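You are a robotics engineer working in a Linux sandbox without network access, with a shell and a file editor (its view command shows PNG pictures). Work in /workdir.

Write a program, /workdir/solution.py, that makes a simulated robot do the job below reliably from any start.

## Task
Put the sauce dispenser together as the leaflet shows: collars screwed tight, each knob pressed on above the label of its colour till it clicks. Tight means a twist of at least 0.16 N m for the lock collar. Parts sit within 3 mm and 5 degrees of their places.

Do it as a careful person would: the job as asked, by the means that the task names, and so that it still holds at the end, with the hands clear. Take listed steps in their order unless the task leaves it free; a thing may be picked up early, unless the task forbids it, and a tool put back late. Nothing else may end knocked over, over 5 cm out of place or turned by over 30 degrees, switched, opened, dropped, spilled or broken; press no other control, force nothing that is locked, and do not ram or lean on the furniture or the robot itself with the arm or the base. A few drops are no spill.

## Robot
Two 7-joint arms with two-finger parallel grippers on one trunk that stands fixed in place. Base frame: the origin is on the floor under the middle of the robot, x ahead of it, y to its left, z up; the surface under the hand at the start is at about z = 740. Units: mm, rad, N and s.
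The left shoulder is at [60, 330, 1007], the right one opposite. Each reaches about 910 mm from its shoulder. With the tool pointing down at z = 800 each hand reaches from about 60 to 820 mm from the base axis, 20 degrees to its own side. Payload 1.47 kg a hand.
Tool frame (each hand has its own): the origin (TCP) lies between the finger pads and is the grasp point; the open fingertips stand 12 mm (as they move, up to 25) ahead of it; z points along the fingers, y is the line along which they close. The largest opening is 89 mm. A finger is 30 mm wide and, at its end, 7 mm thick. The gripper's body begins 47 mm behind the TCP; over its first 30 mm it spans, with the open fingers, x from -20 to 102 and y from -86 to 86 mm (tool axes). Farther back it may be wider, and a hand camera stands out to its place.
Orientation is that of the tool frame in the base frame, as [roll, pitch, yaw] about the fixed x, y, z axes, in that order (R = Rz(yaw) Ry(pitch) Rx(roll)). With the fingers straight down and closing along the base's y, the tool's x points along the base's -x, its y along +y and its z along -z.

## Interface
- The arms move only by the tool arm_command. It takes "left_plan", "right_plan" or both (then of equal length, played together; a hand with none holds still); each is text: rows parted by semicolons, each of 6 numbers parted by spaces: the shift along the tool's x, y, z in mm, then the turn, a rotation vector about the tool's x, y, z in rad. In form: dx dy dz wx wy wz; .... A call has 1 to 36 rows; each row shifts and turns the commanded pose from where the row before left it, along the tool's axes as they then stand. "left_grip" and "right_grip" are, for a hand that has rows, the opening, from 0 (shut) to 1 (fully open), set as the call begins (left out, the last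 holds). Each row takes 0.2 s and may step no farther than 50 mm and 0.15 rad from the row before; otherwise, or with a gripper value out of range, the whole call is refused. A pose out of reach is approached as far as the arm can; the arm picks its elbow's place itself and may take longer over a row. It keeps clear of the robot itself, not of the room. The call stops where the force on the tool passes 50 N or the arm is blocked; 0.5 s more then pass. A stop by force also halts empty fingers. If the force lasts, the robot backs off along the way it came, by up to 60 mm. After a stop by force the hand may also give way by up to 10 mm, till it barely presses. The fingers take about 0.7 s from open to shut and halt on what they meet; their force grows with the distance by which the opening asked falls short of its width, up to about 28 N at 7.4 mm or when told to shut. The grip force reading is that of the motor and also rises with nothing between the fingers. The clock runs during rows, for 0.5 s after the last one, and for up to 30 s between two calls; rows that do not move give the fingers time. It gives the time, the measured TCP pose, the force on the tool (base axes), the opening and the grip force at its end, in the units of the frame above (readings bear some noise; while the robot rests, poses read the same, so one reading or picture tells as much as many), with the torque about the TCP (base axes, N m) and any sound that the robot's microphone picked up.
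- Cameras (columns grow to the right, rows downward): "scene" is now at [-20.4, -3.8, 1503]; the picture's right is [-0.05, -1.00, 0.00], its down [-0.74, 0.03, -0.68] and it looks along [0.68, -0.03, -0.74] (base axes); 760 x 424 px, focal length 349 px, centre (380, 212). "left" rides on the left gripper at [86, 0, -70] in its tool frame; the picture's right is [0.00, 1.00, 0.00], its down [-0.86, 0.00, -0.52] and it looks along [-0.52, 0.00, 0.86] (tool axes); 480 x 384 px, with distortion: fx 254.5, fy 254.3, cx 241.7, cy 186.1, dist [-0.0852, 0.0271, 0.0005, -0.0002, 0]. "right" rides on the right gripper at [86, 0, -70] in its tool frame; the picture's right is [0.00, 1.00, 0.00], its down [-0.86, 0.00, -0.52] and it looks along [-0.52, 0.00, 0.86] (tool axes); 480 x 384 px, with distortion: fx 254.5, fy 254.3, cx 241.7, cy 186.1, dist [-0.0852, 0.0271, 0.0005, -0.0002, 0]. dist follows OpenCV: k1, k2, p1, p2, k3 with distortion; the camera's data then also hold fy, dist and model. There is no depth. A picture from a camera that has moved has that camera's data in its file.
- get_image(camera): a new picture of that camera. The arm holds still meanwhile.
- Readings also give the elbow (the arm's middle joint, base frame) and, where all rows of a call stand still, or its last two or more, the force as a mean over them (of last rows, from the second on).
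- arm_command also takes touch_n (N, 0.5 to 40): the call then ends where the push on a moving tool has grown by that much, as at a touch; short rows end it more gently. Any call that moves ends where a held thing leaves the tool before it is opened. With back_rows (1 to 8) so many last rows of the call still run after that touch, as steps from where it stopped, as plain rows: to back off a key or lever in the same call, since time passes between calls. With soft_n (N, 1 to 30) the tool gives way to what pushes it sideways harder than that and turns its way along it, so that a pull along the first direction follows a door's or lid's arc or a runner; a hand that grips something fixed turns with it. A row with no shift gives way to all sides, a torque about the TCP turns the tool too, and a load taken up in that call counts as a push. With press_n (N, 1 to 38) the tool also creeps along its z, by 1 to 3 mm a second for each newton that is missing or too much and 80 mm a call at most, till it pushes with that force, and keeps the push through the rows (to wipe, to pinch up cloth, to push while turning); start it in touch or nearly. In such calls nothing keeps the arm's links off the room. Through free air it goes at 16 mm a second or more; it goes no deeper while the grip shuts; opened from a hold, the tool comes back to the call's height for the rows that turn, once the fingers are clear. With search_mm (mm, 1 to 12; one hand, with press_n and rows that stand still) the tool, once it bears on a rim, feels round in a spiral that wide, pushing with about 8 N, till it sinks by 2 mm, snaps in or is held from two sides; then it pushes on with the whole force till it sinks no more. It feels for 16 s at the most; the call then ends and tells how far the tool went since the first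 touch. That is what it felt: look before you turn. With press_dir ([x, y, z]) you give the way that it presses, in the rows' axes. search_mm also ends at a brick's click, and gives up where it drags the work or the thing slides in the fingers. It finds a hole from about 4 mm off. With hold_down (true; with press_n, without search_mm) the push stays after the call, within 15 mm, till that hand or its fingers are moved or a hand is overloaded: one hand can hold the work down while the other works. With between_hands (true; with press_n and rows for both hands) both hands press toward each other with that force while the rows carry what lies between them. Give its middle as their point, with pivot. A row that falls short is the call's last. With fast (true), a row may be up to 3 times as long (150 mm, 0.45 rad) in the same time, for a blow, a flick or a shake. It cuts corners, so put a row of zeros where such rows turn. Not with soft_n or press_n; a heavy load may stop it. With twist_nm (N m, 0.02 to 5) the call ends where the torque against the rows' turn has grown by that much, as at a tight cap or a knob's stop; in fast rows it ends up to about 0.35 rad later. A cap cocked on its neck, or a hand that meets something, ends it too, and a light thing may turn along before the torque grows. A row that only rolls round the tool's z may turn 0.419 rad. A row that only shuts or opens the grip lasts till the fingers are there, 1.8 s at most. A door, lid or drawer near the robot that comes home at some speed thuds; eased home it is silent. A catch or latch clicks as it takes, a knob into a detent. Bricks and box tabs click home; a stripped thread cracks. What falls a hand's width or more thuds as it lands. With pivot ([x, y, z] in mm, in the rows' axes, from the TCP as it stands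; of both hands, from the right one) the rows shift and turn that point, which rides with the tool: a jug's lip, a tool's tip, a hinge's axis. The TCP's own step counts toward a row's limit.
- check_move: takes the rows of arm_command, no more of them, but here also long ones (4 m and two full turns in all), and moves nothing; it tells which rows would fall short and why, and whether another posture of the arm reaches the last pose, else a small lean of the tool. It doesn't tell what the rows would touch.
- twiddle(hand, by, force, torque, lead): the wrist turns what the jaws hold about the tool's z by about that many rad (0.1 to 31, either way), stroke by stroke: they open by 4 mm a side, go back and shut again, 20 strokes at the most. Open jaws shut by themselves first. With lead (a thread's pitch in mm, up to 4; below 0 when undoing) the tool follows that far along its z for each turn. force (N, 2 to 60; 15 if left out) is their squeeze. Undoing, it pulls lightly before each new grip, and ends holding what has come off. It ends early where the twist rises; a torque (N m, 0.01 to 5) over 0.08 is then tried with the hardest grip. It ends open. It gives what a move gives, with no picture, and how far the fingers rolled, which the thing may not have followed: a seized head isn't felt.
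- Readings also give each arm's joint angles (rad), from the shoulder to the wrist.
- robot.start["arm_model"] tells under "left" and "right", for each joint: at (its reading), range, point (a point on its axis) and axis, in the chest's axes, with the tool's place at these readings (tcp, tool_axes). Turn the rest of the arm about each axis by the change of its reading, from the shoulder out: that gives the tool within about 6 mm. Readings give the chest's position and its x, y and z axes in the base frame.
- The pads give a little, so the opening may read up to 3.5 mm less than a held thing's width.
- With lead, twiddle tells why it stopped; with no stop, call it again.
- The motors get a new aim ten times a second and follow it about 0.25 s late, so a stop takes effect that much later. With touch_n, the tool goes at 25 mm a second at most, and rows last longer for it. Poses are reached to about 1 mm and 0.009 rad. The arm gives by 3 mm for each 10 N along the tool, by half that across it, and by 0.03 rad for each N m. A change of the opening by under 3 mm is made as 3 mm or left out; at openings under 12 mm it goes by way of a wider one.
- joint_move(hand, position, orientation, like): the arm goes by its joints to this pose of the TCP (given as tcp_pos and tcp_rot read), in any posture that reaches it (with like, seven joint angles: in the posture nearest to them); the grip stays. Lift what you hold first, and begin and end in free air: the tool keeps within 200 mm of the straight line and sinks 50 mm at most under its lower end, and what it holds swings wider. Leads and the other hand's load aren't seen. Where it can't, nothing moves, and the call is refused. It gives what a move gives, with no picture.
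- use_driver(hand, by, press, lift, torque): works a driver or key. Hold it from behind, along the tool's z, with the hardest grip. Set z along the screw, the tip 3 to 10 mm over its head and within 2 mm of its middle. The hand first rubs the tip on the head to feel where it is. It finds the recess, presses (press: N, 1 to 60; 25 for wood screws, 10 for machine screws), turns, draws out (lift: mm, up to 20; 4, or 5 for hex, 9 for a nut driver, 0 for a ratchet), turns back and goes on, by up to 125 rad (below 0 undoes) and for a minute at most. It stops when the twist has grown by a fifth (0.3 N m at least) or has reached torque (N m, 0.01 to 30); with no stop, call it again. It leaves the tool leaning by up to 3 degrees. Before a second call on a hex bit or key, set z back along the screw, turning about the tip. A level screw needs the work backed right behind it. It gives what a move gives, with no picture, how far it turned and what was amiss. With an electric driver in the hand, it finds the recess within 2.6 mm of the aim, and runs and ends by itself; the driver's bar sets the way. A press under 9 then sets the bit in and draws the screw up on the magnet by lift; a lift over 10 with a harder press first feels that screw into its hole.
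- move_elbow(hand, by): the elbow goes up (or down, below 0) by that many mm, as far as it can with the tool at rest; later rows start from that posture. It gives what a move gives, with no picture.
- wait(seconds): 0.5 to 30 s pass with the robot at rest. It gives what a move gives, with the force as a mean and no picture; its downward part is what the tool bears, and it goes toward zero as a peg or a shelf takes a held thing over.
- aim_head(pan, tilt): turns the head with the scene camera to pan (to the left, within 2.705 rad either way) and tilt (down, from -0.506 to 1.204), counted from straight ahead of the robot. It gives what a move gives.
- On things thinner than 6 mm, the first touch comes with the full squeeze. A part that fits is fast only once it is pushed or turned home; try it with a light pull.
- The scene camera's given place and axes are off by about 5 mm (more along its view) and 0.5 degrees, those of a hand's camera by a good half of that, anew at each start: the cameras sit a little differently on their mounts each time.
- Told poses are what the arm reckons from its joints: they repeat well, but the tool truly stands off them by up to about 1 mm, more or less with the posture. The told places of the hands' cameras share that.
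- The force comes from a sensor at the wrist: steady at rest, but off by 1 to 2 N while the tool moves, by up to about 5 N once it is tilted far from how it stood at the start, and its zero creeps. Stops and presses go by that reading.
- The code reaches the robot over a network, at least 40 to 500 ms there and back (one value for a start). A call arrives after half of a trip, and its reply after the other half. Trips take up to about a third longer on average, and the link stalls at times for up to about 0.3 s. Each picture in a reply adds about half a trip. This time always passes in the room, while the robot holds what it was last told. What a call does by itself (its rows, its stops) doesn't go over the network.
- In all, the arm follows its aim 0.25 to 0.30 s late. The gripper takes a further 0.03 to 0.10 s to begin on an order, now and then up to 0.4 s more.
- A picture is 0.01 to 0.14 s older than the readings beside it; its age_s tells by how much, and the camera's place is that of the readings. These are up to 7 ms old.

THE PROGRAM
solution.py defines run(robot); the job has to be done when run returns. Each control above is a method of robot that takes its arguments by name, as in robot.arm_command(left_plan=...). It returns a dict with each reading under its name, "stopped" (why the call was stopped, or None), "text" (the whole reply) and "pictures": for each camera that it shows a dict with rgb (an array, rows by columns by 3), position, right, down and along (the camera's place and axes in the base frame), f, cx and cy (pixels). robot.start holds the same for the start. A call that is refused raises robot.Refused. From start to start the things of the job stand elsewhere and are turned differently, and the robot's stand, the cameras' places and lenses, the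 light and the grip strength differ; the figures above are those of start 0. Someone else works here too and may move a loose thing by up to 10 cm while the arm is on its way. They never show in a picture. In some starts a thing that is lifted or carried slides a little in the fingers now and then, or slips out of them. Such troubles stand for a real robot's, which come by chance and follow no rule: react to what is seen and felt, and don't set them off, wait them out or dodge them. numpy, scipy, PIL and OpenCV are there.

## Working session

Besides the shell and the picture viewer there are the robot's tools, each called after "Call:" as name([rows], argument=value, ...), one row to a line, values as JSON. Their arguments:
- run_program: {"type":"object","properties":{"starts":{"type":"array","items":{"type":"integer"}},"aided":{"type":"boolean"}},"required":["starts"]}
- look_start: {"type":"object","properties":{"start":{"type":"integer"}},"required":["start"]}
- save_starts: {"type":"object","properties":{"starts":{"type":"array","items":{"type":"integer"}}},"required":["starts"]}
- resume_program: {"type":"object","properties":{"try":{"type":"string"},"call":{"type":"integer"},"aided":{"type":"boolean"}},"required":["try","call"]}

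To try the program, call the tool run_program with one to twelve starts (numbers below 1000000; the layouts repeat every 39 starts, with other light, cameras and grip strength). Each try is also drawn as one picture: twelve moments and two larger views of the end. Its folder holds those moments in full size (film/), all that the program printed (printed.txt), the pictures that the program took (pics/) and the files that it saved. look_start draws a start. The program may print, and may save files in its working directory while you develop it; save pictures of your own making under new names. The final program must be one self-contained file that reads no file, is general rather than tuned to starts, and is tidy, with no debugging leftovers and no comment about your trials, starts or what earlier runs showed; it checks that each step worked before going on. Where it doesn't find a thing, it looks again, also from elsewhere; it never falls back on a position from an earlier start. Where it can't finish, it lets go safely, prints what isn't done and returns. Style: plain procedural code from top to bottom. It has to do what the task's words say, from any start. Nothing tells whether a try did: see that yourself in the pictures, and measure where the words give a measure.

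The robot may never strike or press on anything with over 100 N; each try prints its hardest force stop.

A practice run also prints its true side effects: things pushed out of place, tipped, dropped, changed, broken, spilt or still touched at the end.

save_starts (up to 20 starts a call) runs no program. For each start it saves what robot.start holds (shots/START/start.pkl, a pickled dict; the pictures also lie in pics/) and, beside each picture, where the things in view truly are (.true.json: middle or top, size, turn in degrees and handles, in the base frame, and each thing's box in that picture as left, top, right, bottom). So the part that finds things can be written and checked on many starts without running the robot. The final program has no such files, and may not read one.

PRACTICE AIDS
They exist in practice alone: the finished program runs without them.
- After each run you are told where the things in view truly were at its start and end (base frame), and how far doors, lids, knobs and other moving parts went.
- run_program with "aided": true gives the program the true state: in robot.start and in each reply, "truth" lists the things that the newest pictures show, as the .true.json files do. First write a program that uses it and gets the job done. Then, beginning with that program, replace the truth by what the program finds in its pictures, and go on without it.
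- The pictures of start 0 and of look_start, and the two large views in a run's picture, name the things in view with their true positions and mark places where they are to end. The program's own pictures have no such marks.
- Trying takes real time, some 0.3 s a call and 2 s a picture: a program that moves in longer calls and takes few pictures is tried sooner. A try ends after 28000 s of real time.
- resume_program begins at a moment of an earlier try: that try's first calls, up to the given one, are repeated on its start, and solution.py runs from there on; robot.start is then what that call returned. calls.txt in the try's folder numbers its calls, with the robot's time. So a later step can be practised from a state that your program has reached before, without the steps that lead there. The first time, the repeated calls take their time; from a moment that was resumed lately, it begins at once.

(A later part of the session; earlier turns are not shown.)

Call:
run_program(starts=[165,172,173,177,178,179,180,181,182,183,184,185], aided=true)

```text
start 165: the program ran to its end; ended at 538 s after 216 calls; force stops 0; side effects: none; picture: runs/035_start165/film.png
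truly, at the start (base frame, mm): sauce dispenser middle [570.0, 21.0, 784.0], turned -93.0 degrees; spout lid middle [661.0, 318.0, 777.0], turned -90.0 degrees; pump barrel middle [509.0, 199.0, 799.0], turned -39.0 degrees; valve ball middle [449.0, 326.0, 748.0], turned 75.0 degrees; pump spring middle [565.0, 200.0, 764.0], turned -90.0 degrees; pump plunger middle [635.0, 205.0, 791.0], turned -90.0 degrees; spout lid middle [661.0, -278.0, 777.0], turned -90.0 degrees; pump barrel middle [674.0, -154.0, 799.0], turned 54.0 degrees; valve ball middle [439.0, -291.0, 748.0], turned -89.0 degrees; pump spring middle [468.0, -179.0, 760.0], turned -87.0 degrees; pump plunger middle [589.0, -158.0, 791.0], turned 77.0 degrees; lock collar middle [560.0, 290.0, 752.0], turned -90.0 degrees; red pump knob middle [458.0, 271.0, 751.0], turned -59.0 degrees; lock collar middle [560.0, -250.0, 752.0], turned -90.0 degrees; yellow pump knob middle [503.0, -321.0, 755.0], turned 53.0 degrees; second pump tray middle [620.0, -235.0, 753.0], turned -90.0 degrees
truly, at the end (base frame, mm): sauce dispenser middle [570.0, 21.0, 784.0], turned -93.0 degrees; spout lid middle [557.0, 82.0, 854.0], turned -93.0 degrees; pump barrel middle [558.0, 253.0, 790.0], turned 13.0 degrees; valve ball middle [449.0, 326.0, 748.0], turned 75.0 degrees; pump spring middle [565.0, 200.0, 764.0], turned -90.0 degrees; pump plunger middle [635.0, 205.0, 791.0], turned -90.0 degrees; spout lid middle [552.0, -37.0, 854.0], turned -93.0 degrees; pump barrel middle [567.0, -37.0, 812.0], turned 87.0 degrees; valve ball middle [439.0, -291.0, 748.0], turned -89.0 degrees; pump spring middle [468.0, -179.0, 760.0], turned -87.0 degrees; pump plunger middle [589.0, -158.0, 791.0], turned 77.0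 degrees; lock collar middle [560.0, 290.0, 752.0], turned -90.0 degrees; red pump knob middle [458.0, 271.0, 751.0], turned -59.0 degrees; lock collar middle [560.0, -250.0, 752.0], turned -90.0 degrees; yellow pump knob middle [503.0, -321.0, 755.0], turned 53.0 degrees; red napkin middle [573.0, -495.0, 765.0], its own corners [[520.0, -403.0, 746.0], [520.0, -548.0, 747.0], [600.0, -587.0, 789.0], [634.0, -407.0, 746.0]], 35% lying open
red pump: the barrel slipped out of the fingers
Stopped: the barrel of the red pump could not be fitted
Not done: barrel (left hand), ball (left hand), ball (right hand), spring (left hand), spring (right hand), plunger (left hand), plunger (right hand), collar (left hand), collar (right hand), knob (left hand), knob (right hand)
done 3 of 14, 216 calls, sim 538 s, real 1604 s

start 172: the program ran to its end; ended at 1092 s after 632 calls; force stops 0; side effects: none; picture: runs/035_start172/film.png
truly, at the start (base frame, mm): sauce dispenser middle [544.0, -135.0, 784.0], turned 170.0 degrees; spout lid middle [665.0, 158.0, 777.0], turned -88.0 degrees; pump barrel middle [718.0, 47.0, 799.0], turned -88.0 degrees; valve ball middle [526.0, 300.0, 748.0], turned -52.0 degrees; pump spring middle [574.0, 37.0, 764.0], turned -88.0 degrees; pump plunger middle [512.0, 58.0, 791.0], turned 138.0 degrees; spout lid middle [670.0, -420.0, 777.0], turned -90.0 degrees; pump barrel middle [718.0, -307.0, 799.0], turned -90.0 degrees; valve ball middle [442.0, -366.0, 748.0], turned 26.0 degrees; pump spring middle [590.0, -326.0, 764.0], turned 101.0 degrees; pump plunger middle [643.0, -307.0, 791.0], turned -90.0 degrees; lock collar middle [566.0, 127.0, 752.0], turned -88.0 degrees; red pump knob middle [419.0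, 182.0, 751.0], turned -27.0 degrees; lock collar middle [436.0, -448.0, 748.0], turned -70.0 degrees; yellow pump knob middle [512.0, -449.0, 755.0], turned 3.0 degrees; second pump tray middle [629.0, -377.0, 753.0], turned -90.0 degrees
truly, at the end (base frame, mm): sauce dispenser middle [495.0, -95.0, 784.0], turned 169.0 degrees; spout lid middle [558.0, -92.0, 854.0], turned 169.0 degrees; pump barrel middle [556.0, -105.0, 812.0], turned 79.0 degrees; pump plunger middle [557.0, -106.0, 874.0], turned 110.0 degrees; spout lid middle [440.0, -69.0, 854.0], turned 168.0 degrees; pump barrel middle [438.0, -82.0, 812.0], turned -12.0 degrees; pump plunger middle [438.0, -82.0, 874.0], turned -56.0 degrees; lock collar middle [556.0, -105.0, 864.0], turned -94.0 degrees; red pump knob middle [557.0, -106.0, 924.0], turned -37.0 degrees; lock collar middle [438.0, -82.0, 864.0], turned -136.0 degrees; yellow pump knob middle [438.0, -82.0, 924.0], turned -37.0 degrees; teal t-shirt middle [707.0, 359.0, 788.0], its own corners (two of the hem, then the upper outer ends) [[716.0, 265.0, 748.0], [689.0, 369.0, 746.0], [836.0, 278.0, 756.0], [648.0, 290.0, 745.0]], the middle of its top edge [740.0, 469.0, 749.0], 12% lying open; second pump tray middle [629.0, -377.0, 753.0], turned -90.0 degrees; red napkin middle [573.0, -645.0, 765.0], its own corners [[520.0, -553.0, 746.0], [520.0, -698.0, 747.0], [600.0, -737.0, 789.0], [634.0, -557.0, 746.0]], 35% lying open; cane basket middle [545.0, -628.0, 760.0], turned -90.0 degrees; laundry basket middle [730.0, 367.0, 782.0], turned -90.0 degrees
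red pump: the lid slipped out of the fingers
red pump: the barrel slipped out of the fingers
yellow pump: the spring is not where it was
red pump: the collar slipped out of the fingers
The dispenser is assembled.
done 14 of 14, 632 calls, sim 1092 s, real 2340 s

start 173: the program ran to its end; ended at 1039 s after 623 calls; force stops 0; side effects: none; picture: runs/035_start173/film.png
truly, at the start (base frame, mm): sauce dispenser middle [629.0, -53.0, 784.0], turned 165.0 degrees; spout lid middle [661.0, 218.0, 777.0], turned -90.0 degrees; pump barrel middle [710.0, 105.0, 799.0], turned -90.0 degrees; valve ball middle [426.0, 238.0, 748.0], turned -90.0 degrees; pump spring middle [560.0, 86.0, 764.0], turned -157.0 degrees; pump plunger middle [635.0, 105.0, 791.0], turned -90.0 degrees; spout lid middle [661.0, -378.0, 777.0], turned -90.0 degrees; pump barrel middle [710.0, -265.0, 799.0], turned -90.0 degrees; valve ball middle [517.0, -335.0, 752.0], turned -91.0 degrees; pump spring middle [594.0, -268.0, 764.0], turned -15.0 degrees; pump plunger middle [635.0, -265.0, 791.0], turned -90.0 degrees; lock collar middle [527.0, 184.0, 752.0], turned -153.0 degrees; red pump knob middle [530.0, 250.0, 755.0], turned -90.0 degrees; lock collar middle [560.0, -350.0, 752.0], turned -90.0 degrees; yellow pump knob middle [450.0, -361.0, 751.0], turned 109.0 degrees; second pump tray middle [620.0, -335.0, 753.0], turned -90.0 degrees
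truly, at the end (base frame, mm): sauce dispenser middle [533.0, -43.0, 784.0], turned 164.0 degrees; spout lid middle [595.0, -46.0, 854.0], turned 163.0 degrees; pump barrel middle [591.0, -60.0, 812.0], turned 163.0 degrees; pump plunger middle [592.0, -60.0, 874.0], turned -91.0 degrees; spout lid middle [480.0, -13.0, 854.0], turned 163.0 degrees; pump barrel middle [476.0, -26.0, 812.0], turned -17.0 degrees; lock collar middle [591.0, -60.0, 864.0], turned 108.0 degrees; red pump knob middle [592.0, -60.0, 924.0], turned -15.0 degrees; lock collar middle [476.0, -26.0, 864.0], turned 96.0 degrees; yellow pump knob middle [476.0, -26.0, 924.0], turned 155.0 degrees; teal t-shirt middle [708.0, 409.0, 788.0], its own corners (two of the hem, then the upper outer ends) [[716.0, 315.0, 748.0], [689.0, 419.0, 746.0], [837.0, 328.0, 756.0], [648.0, 340.0, 745.0]], the middle of its top edge [740.0, 519.0, 749.0], 12% lying open; red napkin middle [573.0, -595.0, 765.0], its own corners [[520.0, -503.0, 746.0], [520.0, -648.0, 747.0], [600.0, -687.0, 789.0], [634.0, -507.0, 746.0]], 35% lying open; cane basket middle [545.0, -578.0, 760.0], turned -90.0 degrees; laundry basket middle [730.0, 417.0, 782.0], turned -90.0 degrees; second pump tray middle [620.0, -335.0, 753.0], turned -90.0 degrees; first pump tray middle [620.0, 175.0, 753.0], turned -90.0 degrees
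red pump: the lid slipped out of the fingers
yellow pump: the ball slipped out of the fingers
yellow pump: the spring slipped out of the fingers
red pump: the knob finds nothing to rest on
red pump: the knob slipped out of the fingers
The dispenser is assembled.
done 14 of 14, 623 calls, sim 1039 s, real 2142 s

start 177: the program ran to its end; ended at 1005 s after 619 calls; force stops 0; side effects: none; picture: runs/035_start177/film.png
truly, at the start (base frame, mm): sauce dispenser middle [606.0, -134.0, 784.0], turned 166.0 degrees; spout lid middle [661.0, 168.0, 777.0], turned -90.0 degrees; pump barrel middle [710.0, 55.0, 799.0], turned -90.0 degrees; valve ball middle [509.0, 315.0, 748.0], turned -50.0 degrees; pump spring middle [534.0, 60.0, 764.0], turned -131.0 degrees; pump plunger middle [635.0, 55.0, 791.0], turned -90.0 degrees; spout lid middle [661.0, -428.0, 777.0], turned -90.0 degrees; pump barrel middle [508.0, -326.0, 799.0], turned -45.0 degrees; valve ball middle [497.0, -375.0, 752.0], turned 89.0 degrees; pump spring middle [683.0, -291.0, 764.0], turned 59.0 degrees; pump plunger middle [775.0, -391.0, 787.0], turned -82.0 degrees; lock collar middle [523.0, 138.0, 752.0], turned 56.0 degrees; red pump knob middle [422.0, 198.0, 751.0], turned 32.0 degrees; lock collar middle [515.0, -432.0, 752.0], turned 176.0 degrees; yellow pump knob middle [437.0, -359.0, 751.0], turned -50.0 degrees; second pump tray middle [620.0, -385.0, 753.0], turned -90.0 degrees
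truly, at the end (base frame, mm): sauce dispenser middle [503.0, -81.0, 784.0], turned 165.0 degrees; spout lid middle [566.0, -82.0, 854.0], turned 165.0 degrees; pump barrel middle [563.0, -96.0, 812.0], turned 165.0 degrees; pump plunger middle [563.0, -96.0, 874.0], turned -121.0 degrees; spout lid middle [450.0, -52.0, 854.0], turned 165.0 degrees; pump barrel middle [447.0, -65.0, 812.0], turned 165.0 degrees; lock collar middle [563.0, -96.0, 864.0], turned 55.0 degrees; red pump knob middle [563.0, -96.0, 924.0], turned 17.0 degrees; lock collar middle [447.0, -65.0, 864.0], turned -139.0 degrees; yellow pump knob middle [447.0, -65.0, 924.0], turned -4.0 degrees; teal t-shirt middle [708.0, 359.0, 788.0], its own corners (two of the hem, then the upper outer ends) [[716.0, 265.0, 748.0], [689.0, 369.0, 746.0], [837.0, 278.0, 756.0], [648.0, 290.0, 745.0]], the middle of its top edge [740.0, 469.0, 749.0], 12% lying open; second pump tray middle [620.0, -385.0, 753.0], turned -90.0 degrees; red napkin middle [573.0, -645.0, 765.0], its own corners [[520.0, -553.0, 746.0], [520.0, -698.0, 747.0], [599.0, -737.0, 789.0], [634.0, -557.0, 746.0]], 35% lying open; cane basket middle [545.0, -628.0, 760.0], turned -90.0 degrees; laundry basket middle [730.0, 367.0, 782.0], turned -90.0 degrees
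yellow pump: the barrel slipped out of the fingers
red pump: the ball slipped out of the fingers
red pump: the collar slipped out of the fingers
red pump: the collar is not where it was
The dispenser is assembled.
done 14 of 14, 619 calls, sim 1005 s, real 2066 s

start 178: the program ran to its end; ended at 1002 s after 537 calls; force stops 0; side effects: none; picture: runs/035_start178/film.png
truly, at the start (base frame, mm): sauce dispenser middle [687.0, 24.0, 784.0], turned 179.0 degrees; spout lid middle [761.0, 318.0, 777.0], turned -90.0 degrees; pump barrel middle [810.0, 205.0, 799.0], turned -90.0 degrees; valve ball middle [555.0, 424.0, 748.0], turned 76.0 degrees; pump spring middle [628.0, 205.0, 764.0], turned 36.0 degrees; pump plunger middle [682.0, 219.0, 791.0], turned 116.0 degrees; spout lid middle [767.0, -275.0, 777.0], turned -87.0 degrees; pump barrel middle [810.0, -159.0, 799.0], turned -87.0 degrees; valve ball middle [602.0, -259.0, 752.0], turned -12.0 degrees; pump spring middle [604.0, -173.0, 764.0], turned 127.0 degrees; pump plunger middle [692.0, -150.0, 791.0], turned 91.0 degrees; lock collar middle [511.0, 266.0, 748.0], turned 97.0 degrees; red pump knob middle [617.0, 447.0, 751.0], turned 178.0 degrees; lock collar middle [664.0, -252.0, 752.0], turned -87.0 degrees; yellow pump knob middle [638.0, -313.0, 755.0], turned -87.0 degrees; cane basket middle [645.0, -478.0, 760.0], turned -90.0 degrees
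truly, at the end (base frame, mm): sauce dispenser middle [606.0, 71.0, 784.0], turned 178.0 degrees; spout lid middle [666.0, 83.0, 854.0], turned 176.0 degrees; pump barrel middle [666.0, 69.0, 812.0], turned -94.0 degrees; pump plunger middle [666.0, 69.0, 874.0], turned 58.0 degrees; spout lid middle [547.0, 88.0, 854.0], turned 176.0 degrees; pump barrel middle [546.0, 74.0, 812.0], turned -94.0 degrees; lock collar middle [666.0, 69.0, 864.0], turned 58.0 degrees; red pump knob middle [666.0, 69.0, 924.0], turned -2.0 degrees; lock collar middle [546.0, 74.0, 864.0], turned 8.0 degrees; yellow pump knob middle [546.0, 75.0, 924.0], turned -134.0 degrees; red napkin middle [673.0, -495.0, 765.0], its own corners [[620.0, -403.0, 746.0], [620.0, -548.0, 747.0], [700.0, -588.0, 789.0], [734.0, -407.0, 746.0]], 35% lying open; cane basket middle [645.0, -478.0, 760.0], turned -90.0 degrees; teal t-shirt middle [808.0, 509.0, 788.0], its own corners (two of the hem, then the upper outer ends) [[816.0, 415.0, 748.0], [789.0, 519.0, 746.0], [937.0, 428.0, 756.0], [748.0, 440.0, 745.0]], the middle of its top edge [840.0, 619.0, 749.0], 12% lying open; laundry basket middle [830.0, 517.0, 782.0], turned -90.0 degrees; first pump tray middle [720.0, 275.0, 753.0], turned -90.0 degrees; second pump tray middle [724.0, -234.0, 753.0], turned -87.0 degrees
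yellow pump: the lid slipped out of the fingers
yellow pump: the ball slipped out of the fingers
red pump: the plunger slipped out of the fingers
The dispenser is assembled.
done 14 of 14, 537 calls, sim 1002 s, real 2094 s

start 179: the program ran to its end; ended at 1356 s after 712 calls; force stops 0; side effects: none; picture: runs/035_start179/film.png
truly, at the start (base frame, mm): sauce dispenser middle [536.0, 80.0, 784.0], turned -170.0 degrees; spout lid middle [661.0, 368.0, 777.0], turned -90.0 degrees; pump barrel middle [710.0, 255.0, 799.0], turned -90.0 degrees; valve ball middle [529.0, 341.0, 752.0], turned 38.0 degrees; pump spring middle [715.0, 201.0, 760.0], turned -124.0 degrees; pump plunger middle [635.0, 255.0, 791.0], turned -90.0 degrees; spout lid middle [661.0, -228.0, 777.0], turned -90.0 degrees; pump barrel middle [710.0, -115.0, 799.0], turned -90.0 degrees; valve ball middle [543.0, -282.0, 752.0], turned 0.0 degrees; pump spring middle [565.0, -110.0, 764.0], turned -90.0 degrees; pump plunger middle [635.0, -115.0, 791.0], turned -90.0 degrees; lock collar middle [401.0, 314.0, 748.0], turned -115.0 degrees; red pump knob middle [515.0, 401.0, 755.0], turned -155.0 degrees; lock collar middle [452.0, -158.0, 748.0], turned 44.0 degrees; yellow pump knob middle [452.0, -240.0, 751.0], turned -18.0 degrees; second pump tray middle [620.0, -185.0, 753.0], turned -90.0 degrees
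truly, at the end (base frame, mm): sauce dispenser middle [536.0, 80.0, 784.0], turned -170.0 degrees; spout lid middle [594.0, 104.0, 854.0], turned -171.0 degrees; pump barrel middle [596.0, 91.0, 812.0], turned 100.0 degrees; pump plunger middle [597.0, 91.0, 874.0], turned -75.0 degrees; spout lid middle [474.0, 84.0, 854.0], turned -172.0 degrees; pump barrel middle [477.0, 70.0, 812.0], turned 8.0 degrees; pump plunger middle [478.0, 70.0, 874.0], turned -66.0 degrees; lock collar middle [596.0, 91.0, 864.0], turned -110.0 degrees; red pump knob middle [597.0, 91.0, 924.0], turned 95.0 degrees; lock collar middle [477.0, 70.0, 864.0], turned 36.0 degrees; yellow pump knob middle [478.0, 70.0, 924.0], turned 37.0 degrees; red napkin middle [573.0, -445.0, 765.0], its own corners [[520.0, -353.0, 746.0], [520.0, -498.0, 747.0], [600.0, -537.0, 789.0], [634.0, -357.0, 746.0]], 35% lying open; cane basket middle [545.0, -428.0, 760.0], turned -90.0 degrees; teal t-shirt middle [708.0, 559.0, 788.0], its own corners (two of the hem, then the upper outer ends) [[716.0, 465.0, 748.0], [689.0, 569.0, 746.0], [837.0, 478.0, 756.0], [648.0, 490.0, 745.0]], the middle of its top edge [740.0, 669.0, 749.0], 12% lying open; laundry basket middle [730.0, 567.0, 782.0], turned -90.0 degrees; first pump tray middle [620.0, 325.0, 753.0], turned -90.0 degrees
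red pump: the barrel slipped out of the fingers
red pump: the barrel is not where it was
red pump: the plunger slipped out of the fingers
yellow pump: the collar slipped out of the fingers
yellow pump: the collar is upside down
The dispenser is assembled.
done 14 of 14, 712 calls, sim 1356 s, real 2819 s

start 180: the program ran to its end; ended at 894 s after 513 calls; force stops 0; side effects: none; picture: runs/035_start180/film.png
truly, at the start (base frame, mm): sauce dispenser middle [622.0, 71.0, 784.0], turned -91.0 degrees; spout lid middle [712.0, 372.0, 777.0], turned -90.0 degrees; pump barrel middle [762.0, 259.0, 799.0], turned -90.0 degrees; valve ball middle [559.0, 332.0, 752.0], turned 165.0 degrees; pump spring middle [549.0, 235.0, 764.0], turned 139.0 degrees; pump plunger middle [663.0, 238.0, 791.0], turned 148.0 degrees; spout lid middle [711.0, -228.0, 777.0], turned -90.0 degrees; pump barrel middle [760.0, -115.0, 799.0], turned -90.0 degrees; valve ball middle [547.0, -180.0, 752.0], turned -163.0 degrees; pump spring middle [640.0, -117.0, 764.0], turned 127.0 degrees; pump plunger middle [556.0, -105.0, 791.0], turned -123.0 degrees; lock collar middle [478.0, 385.0, 748.0], turned 162.0 degrees; red pump knob middle [594.0, 506.0, 751.0], turned -104.0 degrees; lock collar middle [574.0, -269.0, 752.0], turned 86.0 degrees; yellow pump knob middle [493.0, -277.0, 751.0], turned 99.0 degrees; second pump tray middle [670.0, -185.0, 753.0], turned -90.0 degrees
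truly, at the end (base frame, mm): sauce dispenser middle [622.0, 71.0, 784.0], turned -91.0 degrees; spout lid middle [610.0, 132.0, 854.0], turned -92.0 degrees; pump barrel middle [624.0, 131.0, 812.0], turned 178.0 degrees; pump plunger middle [624.0, 130.0, 874.0], turned 131.0 degrees; spout lid middle [607.0, 12.0, 854.0], turned -92.0 degrees; pump barrel middle [621.0, 12.0, 812.0], turned -2.0 degrees; pump plunger middle [622.0, 12.0, 874.0], turned -109.0 degrees; lock collar middle [624.0, 131.0, 864.0], turned 154.0 degrees; red pump knob middle [624.0, 130.0, 924.0], turned 59.0 degrees; lock collar middle [621.0, 12.0, 864.0], turned 118.0 degrees; yellow pump knob middle [622.0, 12.0, 924.0], turned 7.0 degrees; red napkin middle [623.0, -445.0, 765.0], its own corners [[570.0, -353.0, 746.0], [570.0, -498.0, 747.0], [650.0, -537.0, 789.0], [684.0, -357.0, 746.0]], 35% lying open; cane basket middle [595.0, -428.0, 760.0], turned -90.0 degrees; teal t-shirt middle [758.0, 559.0, 788.0], its own corners (two of the hem, then the upper outer ends) [[766.0, 465.0, 748.0], [739.0, 569.0, 746.0], [887.0, 478.0, 756.0], [698.0, 490.0, 745.0]], the middle of its top edge [790.0, 669.0, 749.0], 12% lying open; first pump tray middle [671.0, 328.0, 753.0], turned -90.0 degrees; laundry basket middle [780.0, 567.0, 782.0], turned -90.0 degrees
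red pump: the lid slipped out of the fingers
yellow pump: the ball slipped out of the fingers
yellow pump: the collar slipped out of the fingers
The dispenser is assembled.
done 14 of 14, 513 calls, sim 894 s, real 1840 s

start 181: the program ran to its end; ended at 841 s after 204 calls; force stops 0; side effects: none; picture: runs/035_start181/film.png
truly, at the start (base frame, mm): sauce dispenser middle [613.0, 74.0, 784.0], turned -22.0 degrees; spout lid middle [661.0, 368.0, 777.0], turned -90.0 degrees; pump barrel middle [710.0, 255.0, 799.0], turned -90.0 degrees; valve ball middle [541.0, 505.0, 748.0], turned 151.0 degrees; pump spring middle [570.0, 281.0, 764.0], turned -144.0 degrees; pump plunger middle [500.0, 262.0, 791.0], turned -179.0 degrees; spout lid middle [661.0, -228.0, 777.0], turned -90.0 degrees; pump barrel middle [710.0, -115.0, 799.0], turned -90.0 degrees; valve ball middle [398.0, -193.0, 748.0], turned -15.0 degrees; pump spring middle [578.0, -103.0, 764.0], turned -169.0 degrees; pump plunger middle [521.0, -130.0, 791.0], turned -64.0 degrees; lock collar middle [424.0, 466.0, 748.0], turned -114.0 degrees; red pump knob middle [410.0, 339.0, 751.0], turned -12.0 degrees; lock collar middle [524.0, -249.0, 752.0], turned 158.0 degrees; yellow pump knob middle [446.0, -276.0, 751.0], turned -69.0 degrees; first pump tray middle [620.0, 325.0, 753.0], turned -90.0 degrees
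truly, at the end (base frame, mm): sauce dispenser middle [559.0, 46.0, 784.0], turned -21.0 degrees; spout lid middle [499.0, 53.0, 854.0], turned -21.0 degrees; pump barrel middle [710.0, 255.0, 799.0], turned -90.0 degrees; pump spring middle [570.0, 281.0, 764.0], turned -144.0 degrees; pump plunger middle [500.0, 262.0, 791.0], turned -179.0 degrees; spout lid middle [635.0, -158.0, 801.0], turned -71.0 degrees; pump barrel middle [716.0, -108.0, 801.0], turned -89.0 degrees; valve ball middle [398.0, -193.0, 748.0], turned -15.0 degrees; pump spring middle [578.0, -103.0, 764.0], turned -169.0 degrees; pump plunger middle [521.0, -130.0, 791.0], turned -64.0 degrees; lock collar middle [424.0, 466.0, 748.0], turned -114.0 degrees; red pump knob middle [410.0, 339.0, 751.0], turned -12.0 degrees; lock collar middle [524.0, -249.0, 752.0], turned 158.0 degrees; yellow pump knob middle [446.0, -276.0, 751.0], turned -69.0 degrees; red napkin middle [573.0, -445.0, 765.0], its own corners [[520.0, -353.0, 746.0], [520.0, -498.0, 747.0], [600.0, -537.0, 789.0], [634.0, -357.0, 746.0]], 35% lying open; cane basket middle [545.0, -428.0, 760.0], turned -90.0 degrees
yellow pump: the lid slipped out of the fingers
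Stopped: the lid of the yellow pump could not be fitted
Not done: lid (right hand), barrel (left hand), barrel (right hand), ball (left hand), ball (right hand), spring (left hand), spring (right hand), plunger (left hand), plunger (right hand), collar (left hand), collar (right hand), knob (left hand), knob (right hand)
done 1 of 14, 204 calls, sim 841 s, real 3111 s

start 182: the program ran to its end; ended at 1579 s after 749 calls; force stops 0; side effects: none; picture: runs/035_start182/film.png
truly, at the start (base frame, mm): sauce dispenser middle [617.0, -117.0, 784.0], turned 5.0 degrees; spout lid middle [658.0, 162.0, 777.0], turned -86.0 degrees; pump barrel middle [715.0, 53.0, 799.0], turned -86.0 degrees; valve ball middle [500.0, 99.0, 752.0], turned -172.0 degrees; pump spring middle [514.0, 37.0, 764.0], turned -38.0 degrees; pump plunger middle [595.0, 28.0, 791.0], turned 17.0 degrees; spout lid middle [661.0, -428.0, 777.0], turned -90.0 degrees; pump barrel middle [710.0, -315.0, 799.0], turned -90.0 degrees; valve ball middle [437.0, -399.0, 748.0], turned 110.0 degrees; pump spring middle [565.0, -310.0, 764.0], turned -90.0 degrees; pump plunger middle [520.0, -311.0, 791.0], turned 37.0 degrees; lock collar middle [559.0, 127.0, 752.0], turned -86.0 degrees; red pump knob middle [409.0, 185.0, 751.0], turned 73.0 degrees; lock collar middle [507.0, -404.0, 752.0], turned -168.0 degrees; yellow pump knob middle [503.0, -466.0, 755.0], turned 1.0 degrees; first pump tray middle [620.0, 116.0, 753.0], turned -86.0 degrees
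truly, at the end (base frame, mm): sauce dispenser middle [600.0, -96.0, 784.0], turned 4.0 degrees; spout lid middle [542.0, -115.0, 854.0], turned 3.0 degrees; pump barrel middle [542.0, -101.0, 812.0], turned -176.0 degrees; pump plunger middle [542.0, -101.0, 874.0], turned -3.0 degrees; spout lid middle [660.0, -107.0, 854.0], turned 2.0 degrees; pump barrel middle [660.0, -91.0, 812.0], turned -178.0 degrees; pump plunger middle [660.0, -91.0, 874.0], turned 53.0 degrees; lock collar middle [542.0, -101.0, 864.0], turned 0.0 degrees; red pump knob middle [542.0, -101.0, 924.0], turned 47.0 degrees; lock collar middle [660.0, -91.0, 864.0], turned -140.0 degrees; yellow pump knob middle [660.0, -91.0, 924.0], turned -72.0 degrees; teal t-shirt middle [708.0, 359.0, 788.0], its own corners (two of the hem, then the upper outer ends) [[716.0, 265.0, 748.0], [689.0, 369.0, 746.0], [837.0, 278.0, 756.0], [648.0, 290.0, 745.0]], the middle of its top edge [740.0, 469.0, 749.0], 12% lying open; second pump tray middle [620.0, -385.0, 753.0], turned -90.0 degrees; red napkin middle [573.0, -645.0, 765.0], its own corners [[520.0, -553.0, 746.0], [520.0, -698.0, 747.0], [599.0, -737.0, 789.0], [634.0, -557.0, 746.0]], 35% lying open; cane basket middle [545.0, -628.0, 760.0], turned -90.0 degrees; laundry basket middle [730.0, 367.0, 782.0], turned -90.0 degrees
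red pump: the lid slipped out of the fingers
red pump: the way is out of reach
yellow pump: the lid slipped out of the fingers
yellow pump: the barrel slipped out of the fingers
red pump: the barrel slipped out of the fingers
red pump: the plunger slipped out of the fingers
red pump: the jaws did not close on the plunger
yellow pump: the collar slipped out of the fingers
The dispenser is assembled.
done 14 of 14, 749 calls, sim 1578 s, real 3058 s

start 183: the program ran to its end; ended at 740 s after 461 calls; force stops 0; side effects: none; picture: runs/035_start183/film.png
truly, at the start (base frame, mm): sauce dispenser middle [629.0, 21.0, 784.0], turned -86.0 degrees; spout lid middle [711.0, 318.0, 777.0], turned -90.0 degrees; pump barrel middle [760.0, 205.0, 799.0], turned -90.0 degrees; valve ball middle [520.0, 387.0, 748.0], turned 166.0 degrees; pump spring middle [558.0, 192.0, 764.0], turned -83.0 degrees; pump plunger middle [662.0, 181.0, 791.0], turned -151.0 degrees; spout lid middle [711.0, -278.0, 777.0], turned -90.0 degrees; pump barrel middle [760.0, -165.0, 799.0], turned -90.0 degrees; valve ball middle [564.0, -242.0, 752.0], turned 105.0 degrees; pump spring middle [604.0, -176.0, 764.0], turned -7.0 degrees; pump plunger middle [713.0, -188.0, 791.0], turned 96.0 degrees; lock collar middle [463.0, 253.0, 748.0], turned -84.0 degrees; red pump knob middle [468.0, 315.0, 751.0], turned 96.0 degrees; lock collar middle [610.0, -250.0, 752.0], turned -90.0 degrees; yellow pump knob middle [488.0, -328.0, 751.0], turned 34.0 degrees; second pump tray middle [670.0, -235.0, 753.0], turned -90.0 degrees
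truly, at the end (base frame, mm): sauce dispenser middle [629.0, 21.0, 784.0], turned -86.0 degrees; spout lid middle [611.0, 80.0, 854.0], turned -88.0 degrees; pump barrel middle [625.0, 81.0, 812.0], turned -178.0 degrees; pump plunger middle [625.0, 80.0, 874.0], turned -149.0 degrees; spout lid middle [618.0, -40.0, 854.0], turned -88.0 degrees; pump barrel middle [633.0, -39.0, 812.0], turned -88.0 degrees; pump plunger middle [633.0, -39.0, 874.0], turned 113.0 degrees; lock collar middle [625.0, 81.0, 864.0], turned -42.0 degrees; red pump knob middle [625.0, 80.0, 924.0], turned 70.0 degrees; lock collar middle [633.0, -39.0, 864.0], turned -76.0 degrees; yellow pump knob middle [633.0, -39.0, 924.0], turned -37.0 degrees; red napkin middle [623.0, -495.0, 765.0], its own corners [[570.0, -403.0, 746.0], [570.0, -548.0, 747.0], [650.0, -587.0, 789.0], [684.0, -407.0, 746.0]], 35% lying open; cane basket middle [595.0, -478.0, 760.0], turned -90.0 degrees; teal t-shirt middle [758.0, 509.0, 788.0], its own corners (two of the hem, then the upper outer ends) [[766.0, 415.0, 748.0], [739.0, 519.0, 746.0], [887.0, 428.0, 756.0], [698.0, 440.0, 745.0]], the middle of its top edge [790.0, 619.0, 749.0], 12% lying open; laundry basket middle [780.0, 517.0, 782.0], turned -90.0 degrees; first pump tray middle [670.0, 275.0, 753.0], turned -90.0 degrees
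yellow pump: the lid slipped out of the fingers
yellow pump: the barrel slipped out of the fingers
yellow pump: the collar slipped out of the fingers
The dispenser is assembled.
done 14 of 14, 461 calls, sim 740 s, real 1711 s

start 184: the program ran to its end; ended at 1045 s after 629 calls; force stops 0; side effects: none; picture: runs/035_start184/film.png
truly, at the start (base frame, mm): sauce dispenser middle [654.0, -101.0, 784.0], turned 17.0 degrees; spout lid middle [763.0, 192.0, 777.0], turned -89.0 degrees; pump barrel middle [814.0, 80.0, 799.0], turned -89.0 degrees; valve ball middle [523.0, 248.0, 748.0], turned 36.0 degrees; pump spring middle [670.0, 71.0, 764.0], turned -89.0 degrees; pump plunger middle [739.0, 78.0, 791.0], turned -89.0 degrees; spout lid middle [761.0, -378.0, 777.0], turned -90.0 degrees; pump barrel middle [810.0, -265.0, 799.0], turned -90.0 degrees; valve ball middle [623.0, -401.0, 752.0], turned -82.0 degrees; pump spring middle [665.0, -260.0, 764.0], turned -90.0 degrees; pump plunger middle [747.0, -292.0, 791.0], turned -12.0 degrees; lock collar middle [588.0, 328.0, 748.0], turned 116.0 degrees; red pump knob middle [520.0, 154.0, 751.0], turned -131.0 degrees; lock collar middle [538.0, -417.0, 748.0], turned 58.0 degrees; yellow pump knob middle [562.0, -333.0, 751.0], turned -26.0 degrees; first pump tray middle [723.0, 148.0, 753.0], turned -89.0 degrees
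truly, at the end (base frame, mm): sauce dispenser middle [588.0, -80.0, 784.0], turned 17.0 degrees; spout lid middle [534.0, -111.0, 854.0], turned 15.0 degrees; pump barrel middle [530.0, -97.0, 812.0], turned -75.0 degrees; pump plunger middle [531.0, -98.0, 874.0], turned -105.0 degrees; spout lid middle [649.0, -76.0, 854.0], turned 15.0 degrees; pump barrel middle [646.0, -62.0, 812.0], turned -74.0 degrees; pump plunger middle [645.0, -61.0, 874.0], turned 4.0 degrees; lock collar middle [530.0, -97.0, 864.0], turned 134.0 degrees; red pump knob middle [531.0, -98.0, 924.0], turned -144.0 degrees; lock collar middle [646.0, -62.0, 864.0], turned 74.0 degrees; yellow pump knob middle [645.0, -61.0, 924.0], turned 6.0 degrees; cane basket middle [645.0, -578.0, 760.0], turned -90.0 degrees; red napkin middle [673.0, -595.0, 765.0], its own corners [[620.0, -503.0, 746.0], [620.0, -648.0, 747.0], [700.0, -688.0, 789.0], [734.0, -507.0, 746.0]], 35% lying open; teal t-shirt middle [808.0, 409.0, 788.0], its own corners (two of the hem, then the upper outer ends) [[816.0, 315.0, 748.0], [789.0, 419.0, 746.0], [937.0, 328.0, 756.0], [748.0, 340.0, 745.0]], the middle of its top edge [840.0, 519.0, 749.0], 12% lying open; second pump tray middle [720.0, -335.0, 753.0], turned -90.0 degrees; laundry basket middle [830.0, 417.0, 782.0], turned -90.0 degrees
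red pump: the lid slipped out of the fingers
red pump: the way is out of reach
yellow pump: the ball slipped out of the fingers
yellow pump: the collar slipped out of the fingers
red pump: the knob finds nothing to rest on
The dispenser is assembled.
done 14 of 14, 629 calls, sim 1045 s, real 2135 s

start 185: the program ran to its end; ended at 1225 s after 731 calls; force stops 0; side effects: none; picture: runs/035_start185/film.png
truly, at the start (base frame, mm): sauce dispenser middle [597.0, -134.0, 784.0], turned -16.0 degrees; spout lid middle [711.0, 168.0, 777.0], turned -90.0 degrees; pump barrel middle [760.0, 55.0, 799.0], turned -90.0 degrees; valve ball middle [495.0, 106.0, 748.0], turned -161.0 degrees; pump spring middle [653.0, 30.0, 764.0], turned -31.0 degrees; pump plunger middle [550.0, 47.0, 791.0], turned 167.0 degrees; spout lid middle [713.0, -414.0, 777.0], turned -91.0 degrees; pump barrel middle [764.0, -301.0, 799.0], turned -91.0 degrees; valve ball middle [588.0, -397.0, 752.0], turned 156.0 degrees; pump spring middle [717.0, -277.0, 764.0], turned 88.0 degrees; pump plunger middle [576.0, -299.0, 791.0], turned 118.0 degrees; lock collar middle [475.0, 230.0, 748.0], turned -141.0 degrees; red pump knob middle [554.0, 139.0, 755.0], turned 25.0 degrees; lock collar middle [584.0, -451.0, 752.0], turned 64.0 degrees; yellow pump knob middle [489.0, -397.0, 751.0], turned -120.0 degrees; second pump tray middle [673.0, -370.0, 753.0], turned -91.0 degrees
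truly, at the end (base frame, mm): sauce dispenser middle [597.0, -134.0, 784.0], turned -16.0 degrees; spout lid middle [536.0, -132.0, 854.0], turned -17.0 degrees; pump barrel middle [540.0, -119.0, 812.0], turned -107.0 degrees; pump plunger middle [540.0, -120.0, 874.0], turned 148.0 degrees; spout lid middle [651.0, -165.0, 854.0], turned -18.0 degrees; pump barrel middle [655.0, -151.0, 812.0], turned -18.0 degrees; pump plunger middle [655.0, -151.0, 874.0], turned 130.0 degrees; lock collar middle [540.0, -119.0, 864.0], turned 26.0 degrees; red pump knob middle [540.0, -120.0, 924.0], turned -56.0 degrees; lock collar middle [655.0, -151.0, 864.0], turned -155.0 degrees; yellow pump knob middle [655.0, -151.0, 924.0], turned -93.0 degrees; teal t-shirt middle [758.0, 359.0, 788.0], its own corners (two of the hem, then the upper outer ends) [[766.0, 265.0, 748.0], [739.0, 369.0, 746.0], [887.0, 278.0, 756.0], [698.0, 290.0, 745.0]], the middle of its top edge [790.0, 469.0, 749.0], 12% lying open; red napkin middle [623.0, -645.0, 765.0], its own corners [[570.0, -553.0, 746.0], [570.0, -698.0, 747.0], [649.0, -737.0, 789.0], [684.0, -557.0, 746.0]], 35% lying open; cane basket middle [595.0, -628.0, 760.0], turned -90.0 degrees; second pump tray middle [673.0, -370.0, 753.0], turned -91.0 degrees; laundry basket middle [780.0, 367.0, 782.0], turned -90.0 degrees
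yellow pump: the ball slipped out of the fingers
yellow pump: the spring slipped out of the fingers
yellow pump: there is no room to grip the spring
yellow pump: there is no room to grip the spring
red pump: the collar slipped out of the fingers
red pump: the knob slipped out of the fingers
The dispenser is assembled.
done 14 of 14, 731 calls, sim 1225 s, real 2279 s
```

```bash
cd /workdir; for s in 173 184; do echo == $s; grep -B14 -A12 "nothing to rest" runs/035_start$s/log.txt | cut -c1-170; done; for s in 182 184; do echo == $s; grep -B6 -A3 "the way is out" runs/035_start$s/log.txt | cut -c1-210; done;  for s in 165 181; do echo == $s; grep -A40 "DROP" runs/035_start$s/log.txt | cut -c1-150 | tail -32; done
```

```text
== 173
 821.1 #494   held collar q 0.56 err [0.3, 0.2, -0.5] yaw 0.0 tilt 0.1/0
 821.1 #494   seated barrel q 0.69 [590.8, -58.2, 756.4] err [0.6, -0.1, -0.6] yaw 0.4 tilt 0.3/0
 828.0 #499   feel free foot [590.9, -58.0, 861.0] F [-0.5, -0.3, 2.7] T [0.12, 0.01, 0.0] w 43.2
 866.0 #516 STOP stopped in row 21 (left hand): the torque grew by the amount asked; the commanded pose is now the measured one
 878.0 #522   tighten True F [-0.3, -0.7, 1.2] T [0.09, 0.0, 0.25] w 42.1
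 883.8 #526   screwed 12.60
 891.3 #530   seated plunger q 0.94 [590.9, -58.4, 827.1] err [0.2, 1.0, 0.6] yaw 0.0 tilt 0.8/0
 891.3 #530 DONE left collar
 891.3 #531 GRASP left ('left', 'knob') [530.1, 250.34, 771.53, -1.61, 0.0, -0.0] tw -1.44 open 53 cost 2
 898.4 #534   loose knob q 0.72 [530.3, 249.9, 755.5] err [0.3, -0.1, 0.5] yaw 0.0 tilt 0.0/0
 909.7 #541   held knob q 0.28 err [-0.1, 0.4, -0.8] yaw 0.0 tilt 0.2/1
 909.7 #541   seated plunger q 0.61 [590.7, -58.7, 827.2] err [0.1, 0.8, 0.7] yaw 0.0 tilt 0.7/0
 914.2 #543   feel free foot [592.3, -59.4, 915.9] F [-0.1, -0.4, 1.0] T [0.05, 0.0, 0.0] w 35.6
 916.0 #544   feel free foot [592.7, -59.7, 912.4] F [-0.5, 0.0, 4.9] T [0.09, 0.05, 0.0] w 35.6
 916.0 #544 TROUBLE in ('insert', 'left', 'knob') the knob finds nothing to rest on
 916.0 #545 SETDOWN left [580.94, 129.59, 771.79, -0.37, 0.0, 0.0] (0.0, 0.0)
 916.0 #547 STOP stopped in row 13 (left hand): the held thing left the tool; the commanded pose is now the measured one
 916.0 #547 HEARD thud
 920.5 #547 TROUBLE in ('set_down', 'left') the knob slipped out of the fingers
 960.7 #572   loose knob q 0.91 [655.0, 224.7, 755.6] err [0.0, 0.7, 0.6] yaw 0.0 tilt 0.0/0
 960.7 #572   inspect ('left', 'knob') [654.9, 224.6, 755.8] True
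 960.7 #572 SEARCHED ('left', 'knob') True [655.0, 224.7, 755.6] err [0.0, 0.7, 0.6] yaw 0.0 tilt 0.0/0
 960.7 #573 GRASP left ('left', 'knob') [655.02, 224.71, 771.39, -1.26, -0.0, 0.0] tw -1.08 open 53 cost 2
 968.1 #576   loose knob q 0.75 [655.1, 224.5, 755.3] err [0.1, 0.5, 0.3] yaw 0.0 tilt 0.0/0
 979.1 #583   held knob q 0.31 err [-0.8, 0.7, -0.8] yaw 0.0 tilt 0.4/0
 979.1 #583   seated plunger q 0.66 [590.4, -58.9, 827.3] err [-0.1, 0.7, 0.7] yaw 0.0 tilt 0.8/0
 985.1 #587   feel free foot [591.7, -60.0, 915.4] F [-0.1, -0.1, 0.7] T [0.03, 0.02, 0.0] w 35.6
== 184
 853.1 #520   held collar q 0.60 err [0.2, 0.1, 0.7] yaw 0.0 tilt 0.5/0
 853.1 #520   seated barrel q 0.71 [531.4, -98.7, 756.7] err [-0.8, 0.3, -0.3] yaw -0.3 tilt 0.2/0
 859.6 #523   feel free foot [530.8, -99.0, 861.8] F [-0.1, 0.3, 1.7] T [0.03, 0.03, -0.01] w 42.2
 896.5 #540 STOP stopped in row 20 (left hand): the torque grew by the amount asked; the commanded pose is now the measured one
 908.6 #545   tighten True F [0.2, -0.1, 0.0] T [0.02, 0.08, 0.24] w 43.2
 913.9 #549   screwed 12.53
 920.1 #553   seated plunger q 0.93 [531.9, -98.4, 827.1] err [0.9, -1.1, 0.6] yaw 0.0 tilt 1.3/0
 920.1 #553 DONE left collar
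 920.1 #554 GRASP left ('left', 'knob') [519.78, 153.44, 767.77, -0.37, 0.0, -0.0] tw 0.00 open 53 cost 0
 924.2 #557   loose knob q 0.74 [519.5, 153.6, 751.7] err [-0.5, -0.4, 0.7] yaw 0.0 tilt 0.0/0
 935.0 #564   held knob q 0.29 err [-0.7, -0.9, -0.2] yaw 0.0 tilt 0.6/1
 935.0 #564   seated plunger q 0.63 [532.0, -98.2, 827.0] err [1.0, -1.0, 0.5] yaw 0.0 tilt 1.3/0
 941.3 #568   feel free foot [529.4, -98.3, 915.6] F [0.3, 0.2, -0.2] T [-0.01, 0.06, -0.01] w 35.5
 943.1 #569   feel free foot [529.9, -98.2, 909.2] F [0.4, 0.2, -0.3] T [0.01, 0.08, 0.0] w 35.5
 943.1 #569 TROUBLE in ('insert', 'left', 'knob') the knob finds nothing to rest on
 943.1 #570 SETDOWN left [400.27, -210.42, 767.42, -1.01, -0.0, -0.0] (0.0, 0.0)
 953.8 #573   feel touched foot [400.4, -210.3, 737.6] F [0.0, 0.3, 0.6] T [-0.01, 0.03, -0.02] w 35.5
 962.5 #578 GRASP left ('left', 'knob') [400.38, -210.24, 767.25, -1.01, 0.0, 0.0] tw 0.00 open 53 cost 0
 969.1 #581   loose knob q 0.75 [400.4, -210.6, 751.2] err [-0.6, -0.6, 0.2] yaw 0.0 tilt 0.0/0
 980.4 #588   held knob q 0.31 err [-0.8, -0.0, -0.9] yaw 0.0 tilt 0.1/0
 980.4 #588   seated plunger q 0.64 [532.2, -98.0, 827.0] err [1.1, -0.9, 0.5] yaw 0.0 tilt 1.4/0
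 984.9 #590   feel free foot [530.1, -98.1, 915.6] F [0.2, 0.2, -0.2] T [0.0, 0.06, -0.02] w 35.5
 986.8 #591   feel touched foot [530.4, -98.1, 913.2] F [0.0, 0.4, 0.7] T [0.0, 0.06, -0.01] w 35.5
 994.3 #596   feel touched z 960.6 F [0.4, 0.2, 0.8] T [0.0, 0.06, -0.02] w 0.0
 994.3 #597 HEARD snap
 998.8 #599 DONE left knob
1005.2 #602 GRASP right ('right', 'knob') [557.32, -332.89, 768.1, -0.01, 0.0, -0.0] tw 0.00 open 53 cost 10
== 182
 155.1 #77 SEARCHED ('left', 'lid') True [648.5, 118.0, 784.4] err [-0.4, 0.1, -1.5] yaw -0.3 tilt 8.5/8
 188.6 #80   body q 0.85 err [0.4, -0.5, -2.0] yaw -0.5 tilt 0.0/0
 193.5 #83   loose lid q 0.80 [649.1, 118.0, 784.8] err [0.1, 0.1, -1.1] yaw -0.3 tilt 8.5/8
 193.5 #84 GRASP left ('left', 'lid') [594.18, 97.63, 811.76, 0.36, 0.01, -0.05] tw 0.77 open 29 cost 4
 205.1 #91 CHECK left hand would fall short: row 17, 18 (row 17: the arm is stretched; short by 13.0 mm and 0.07 rad; no clear posture reaches the last pose from here; it does with the tool turned by [0.035, -0
 210.3 #94 CHECK left hand would fall short: row 12, 13, 14 (row 12: the arm is stretched; short by 9.0 mm and 0.035 rad; no clear posture reaches the last pose from here; it does with the tool turned by [0.035
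 210.3 #94 TROUBLE in ('approach', 'left', 'lid') the way is out of reach
 210.3 #95 SETDOWN left [439.4, 364.49, 790.19, 0.09, 0.02, -0.2] (0.0, 0.0)
 220.8 #98   feel touched foot [500.2, 367.6, 741.3] F [0.1, 0.3, -1.6] T [-0.04, 0.13, -0.01] w 12.0
 232.5 #105   body q 0.84 err [0.7, -0.8, -1.9] yaw -0.6 tilt 0.0/0
== 184
 176.0 #80   body q 0.86 err [-0.0, -0.1, -0.7] yaw -0.5 tilt 0.0/0
 176.0 #81 GRASP left ('left', 'lid') [708.15, 188.55, 794.01, 0.02, -0.0, 0.0] tw 0.23 open 29 cost 0
 180.6 #84   loose lid q 0.83 [767.6, 189.7, 776.1] err [0.6, -0.5, -0.9] yaw 0.0 tilt 0.0/0
 194.4 #91   held lid q 0.71 err [-0.4, 0.5, -0.1] yaw 0.3 tilt 6.3/7
 194.4 #92 CHECK left hand would fall short: row 5 (row 5: the arm is stretched; short by 6.0 mm and 0.017 rad; no clear posture reaches the last pose from here; it does with the tool turned by [-0.122, -0.227,
 200.4 #95 CHECK left hand would fall short: row 13 (row 13: the arm is stretched; short by 9.0 mm and 0.017 rad; no clear posture reaches the last pose from here; it does with the tool turned by [-0.122, -0.22
 200.4 #95 TROUBLE in ('approach', 'left', 'lid') the way is out of reach
 200.4 #96 SETDOWN left [541.22, 460.75, 790.85, -0.18, -0.02, -0.1] (0.0, 0.0)
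 209.6 #99   feel touched foot [601.2, 448.0, 739.9] F [0.6, 0.3, -1.5] T [0.0, 0.17, 0.0] w 12.2
 219.5 #106   body q 0.86 err [0.0, 0.1, -0.8] yaw -0.4 tilt 0.0/0
== 165
 181.6 #123 DROP left barrel 0.74 [557.3, 110.9, 898.9]
 183.7 #125 TROUBLE in ('insert', 'left', 'barrel') the barrel slipped out of the fingers
 251.8 #150   loose barrel q 0.24 none
 251.8 #150   inspect ('left', 'barrel') [738.7, 359.0, 751.7] False
 348.8 #171   loose barrel q 0.24 none
 348.8 #171   inspect ('left', 'barrel') [738.7, 359.0, 751.7] False
 503.2 #212   loose barrel q 0.32 none
 503.2 #212   inspect ('left', 'barrel') [692.3, 137.0, 745.9] False
 503.2 #212 SEARCHED ('left', 'barrel') False
 503.2 #212 FAILED left barrel
== 181
 154.1 #81 DROP right lid 0.47 [664.9, -149.0, 934.4]
 156.7 #83 TROUBLE in ('insert', 'right', 'lid') the lid slipped out of the fingers
 227.5 #108   loose lid q 0.11 none
 227.5 #108   inspect ('right', 'lid') [616.5, 199.8, 789.2] False
 262.0 #111   loose lid q 0.10 none
 262.0 #111   inspect ('right', 'lid') [601.1, 201.0, 787.2] False
 297.6 #114   loose lid q 0.54 none
 297.6 #114   inspect ('right', 'lid') [644.2, -154.1, 809.4] False
 395.3 #133 POSTURE left True [0.22, 0.2, -0.55, 1.57, 0.1, 1.4, -0.34]
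 400.5 #136   loose lid q 0.46 none
 400.5 #136   inspect ('right', 'lid') [507.7, 66.2, 853.2] False
 436.2 #139   loose lid q 0.52 none
 436.2 #139   inspect ('right', 'lid') [644.2, -154.1, 809.4] False
 468.1 #142   loose lid q 0.50 none
 468.1 #142   inspect ('right', 'lid') [646.0, -153.5, 810.3] False
 565.7 #165   loose lid q 0.12 none
 565.7 #165   inspect ('right', 'lid') [770.2, 22.9, 816.0] False
 597.8 #168   loose lid q 0.05 none
 597.8 #168   inspect ('right', 'lid') [751.0, 19.9, 853.2] False
 631.0 #171   loose lid q 0.10 none
 631.0 #171   inspect ('right', 'lid') [650.4, 197.8, 791.1] False
 734.8 #192   loose lid q 0.03 none
 734.8 #192   inspect ('right', 'lid') [760.1, 149.2, 878.3] False
 766.7 #195   loose lid q 0.08 none
 766.7 #195   inspect ('right', 'lid') [771.3, 141.3, 849.6] False
 805.9 #200   loose lid q 0.08 none
 805.9 #200   inspect ('right', 'lid') [762.0, 200.0, 855.5] False
 805.9 #200 SEARCHED ('right', 'lid') False
 805.9 #200 FAILED right lid
```

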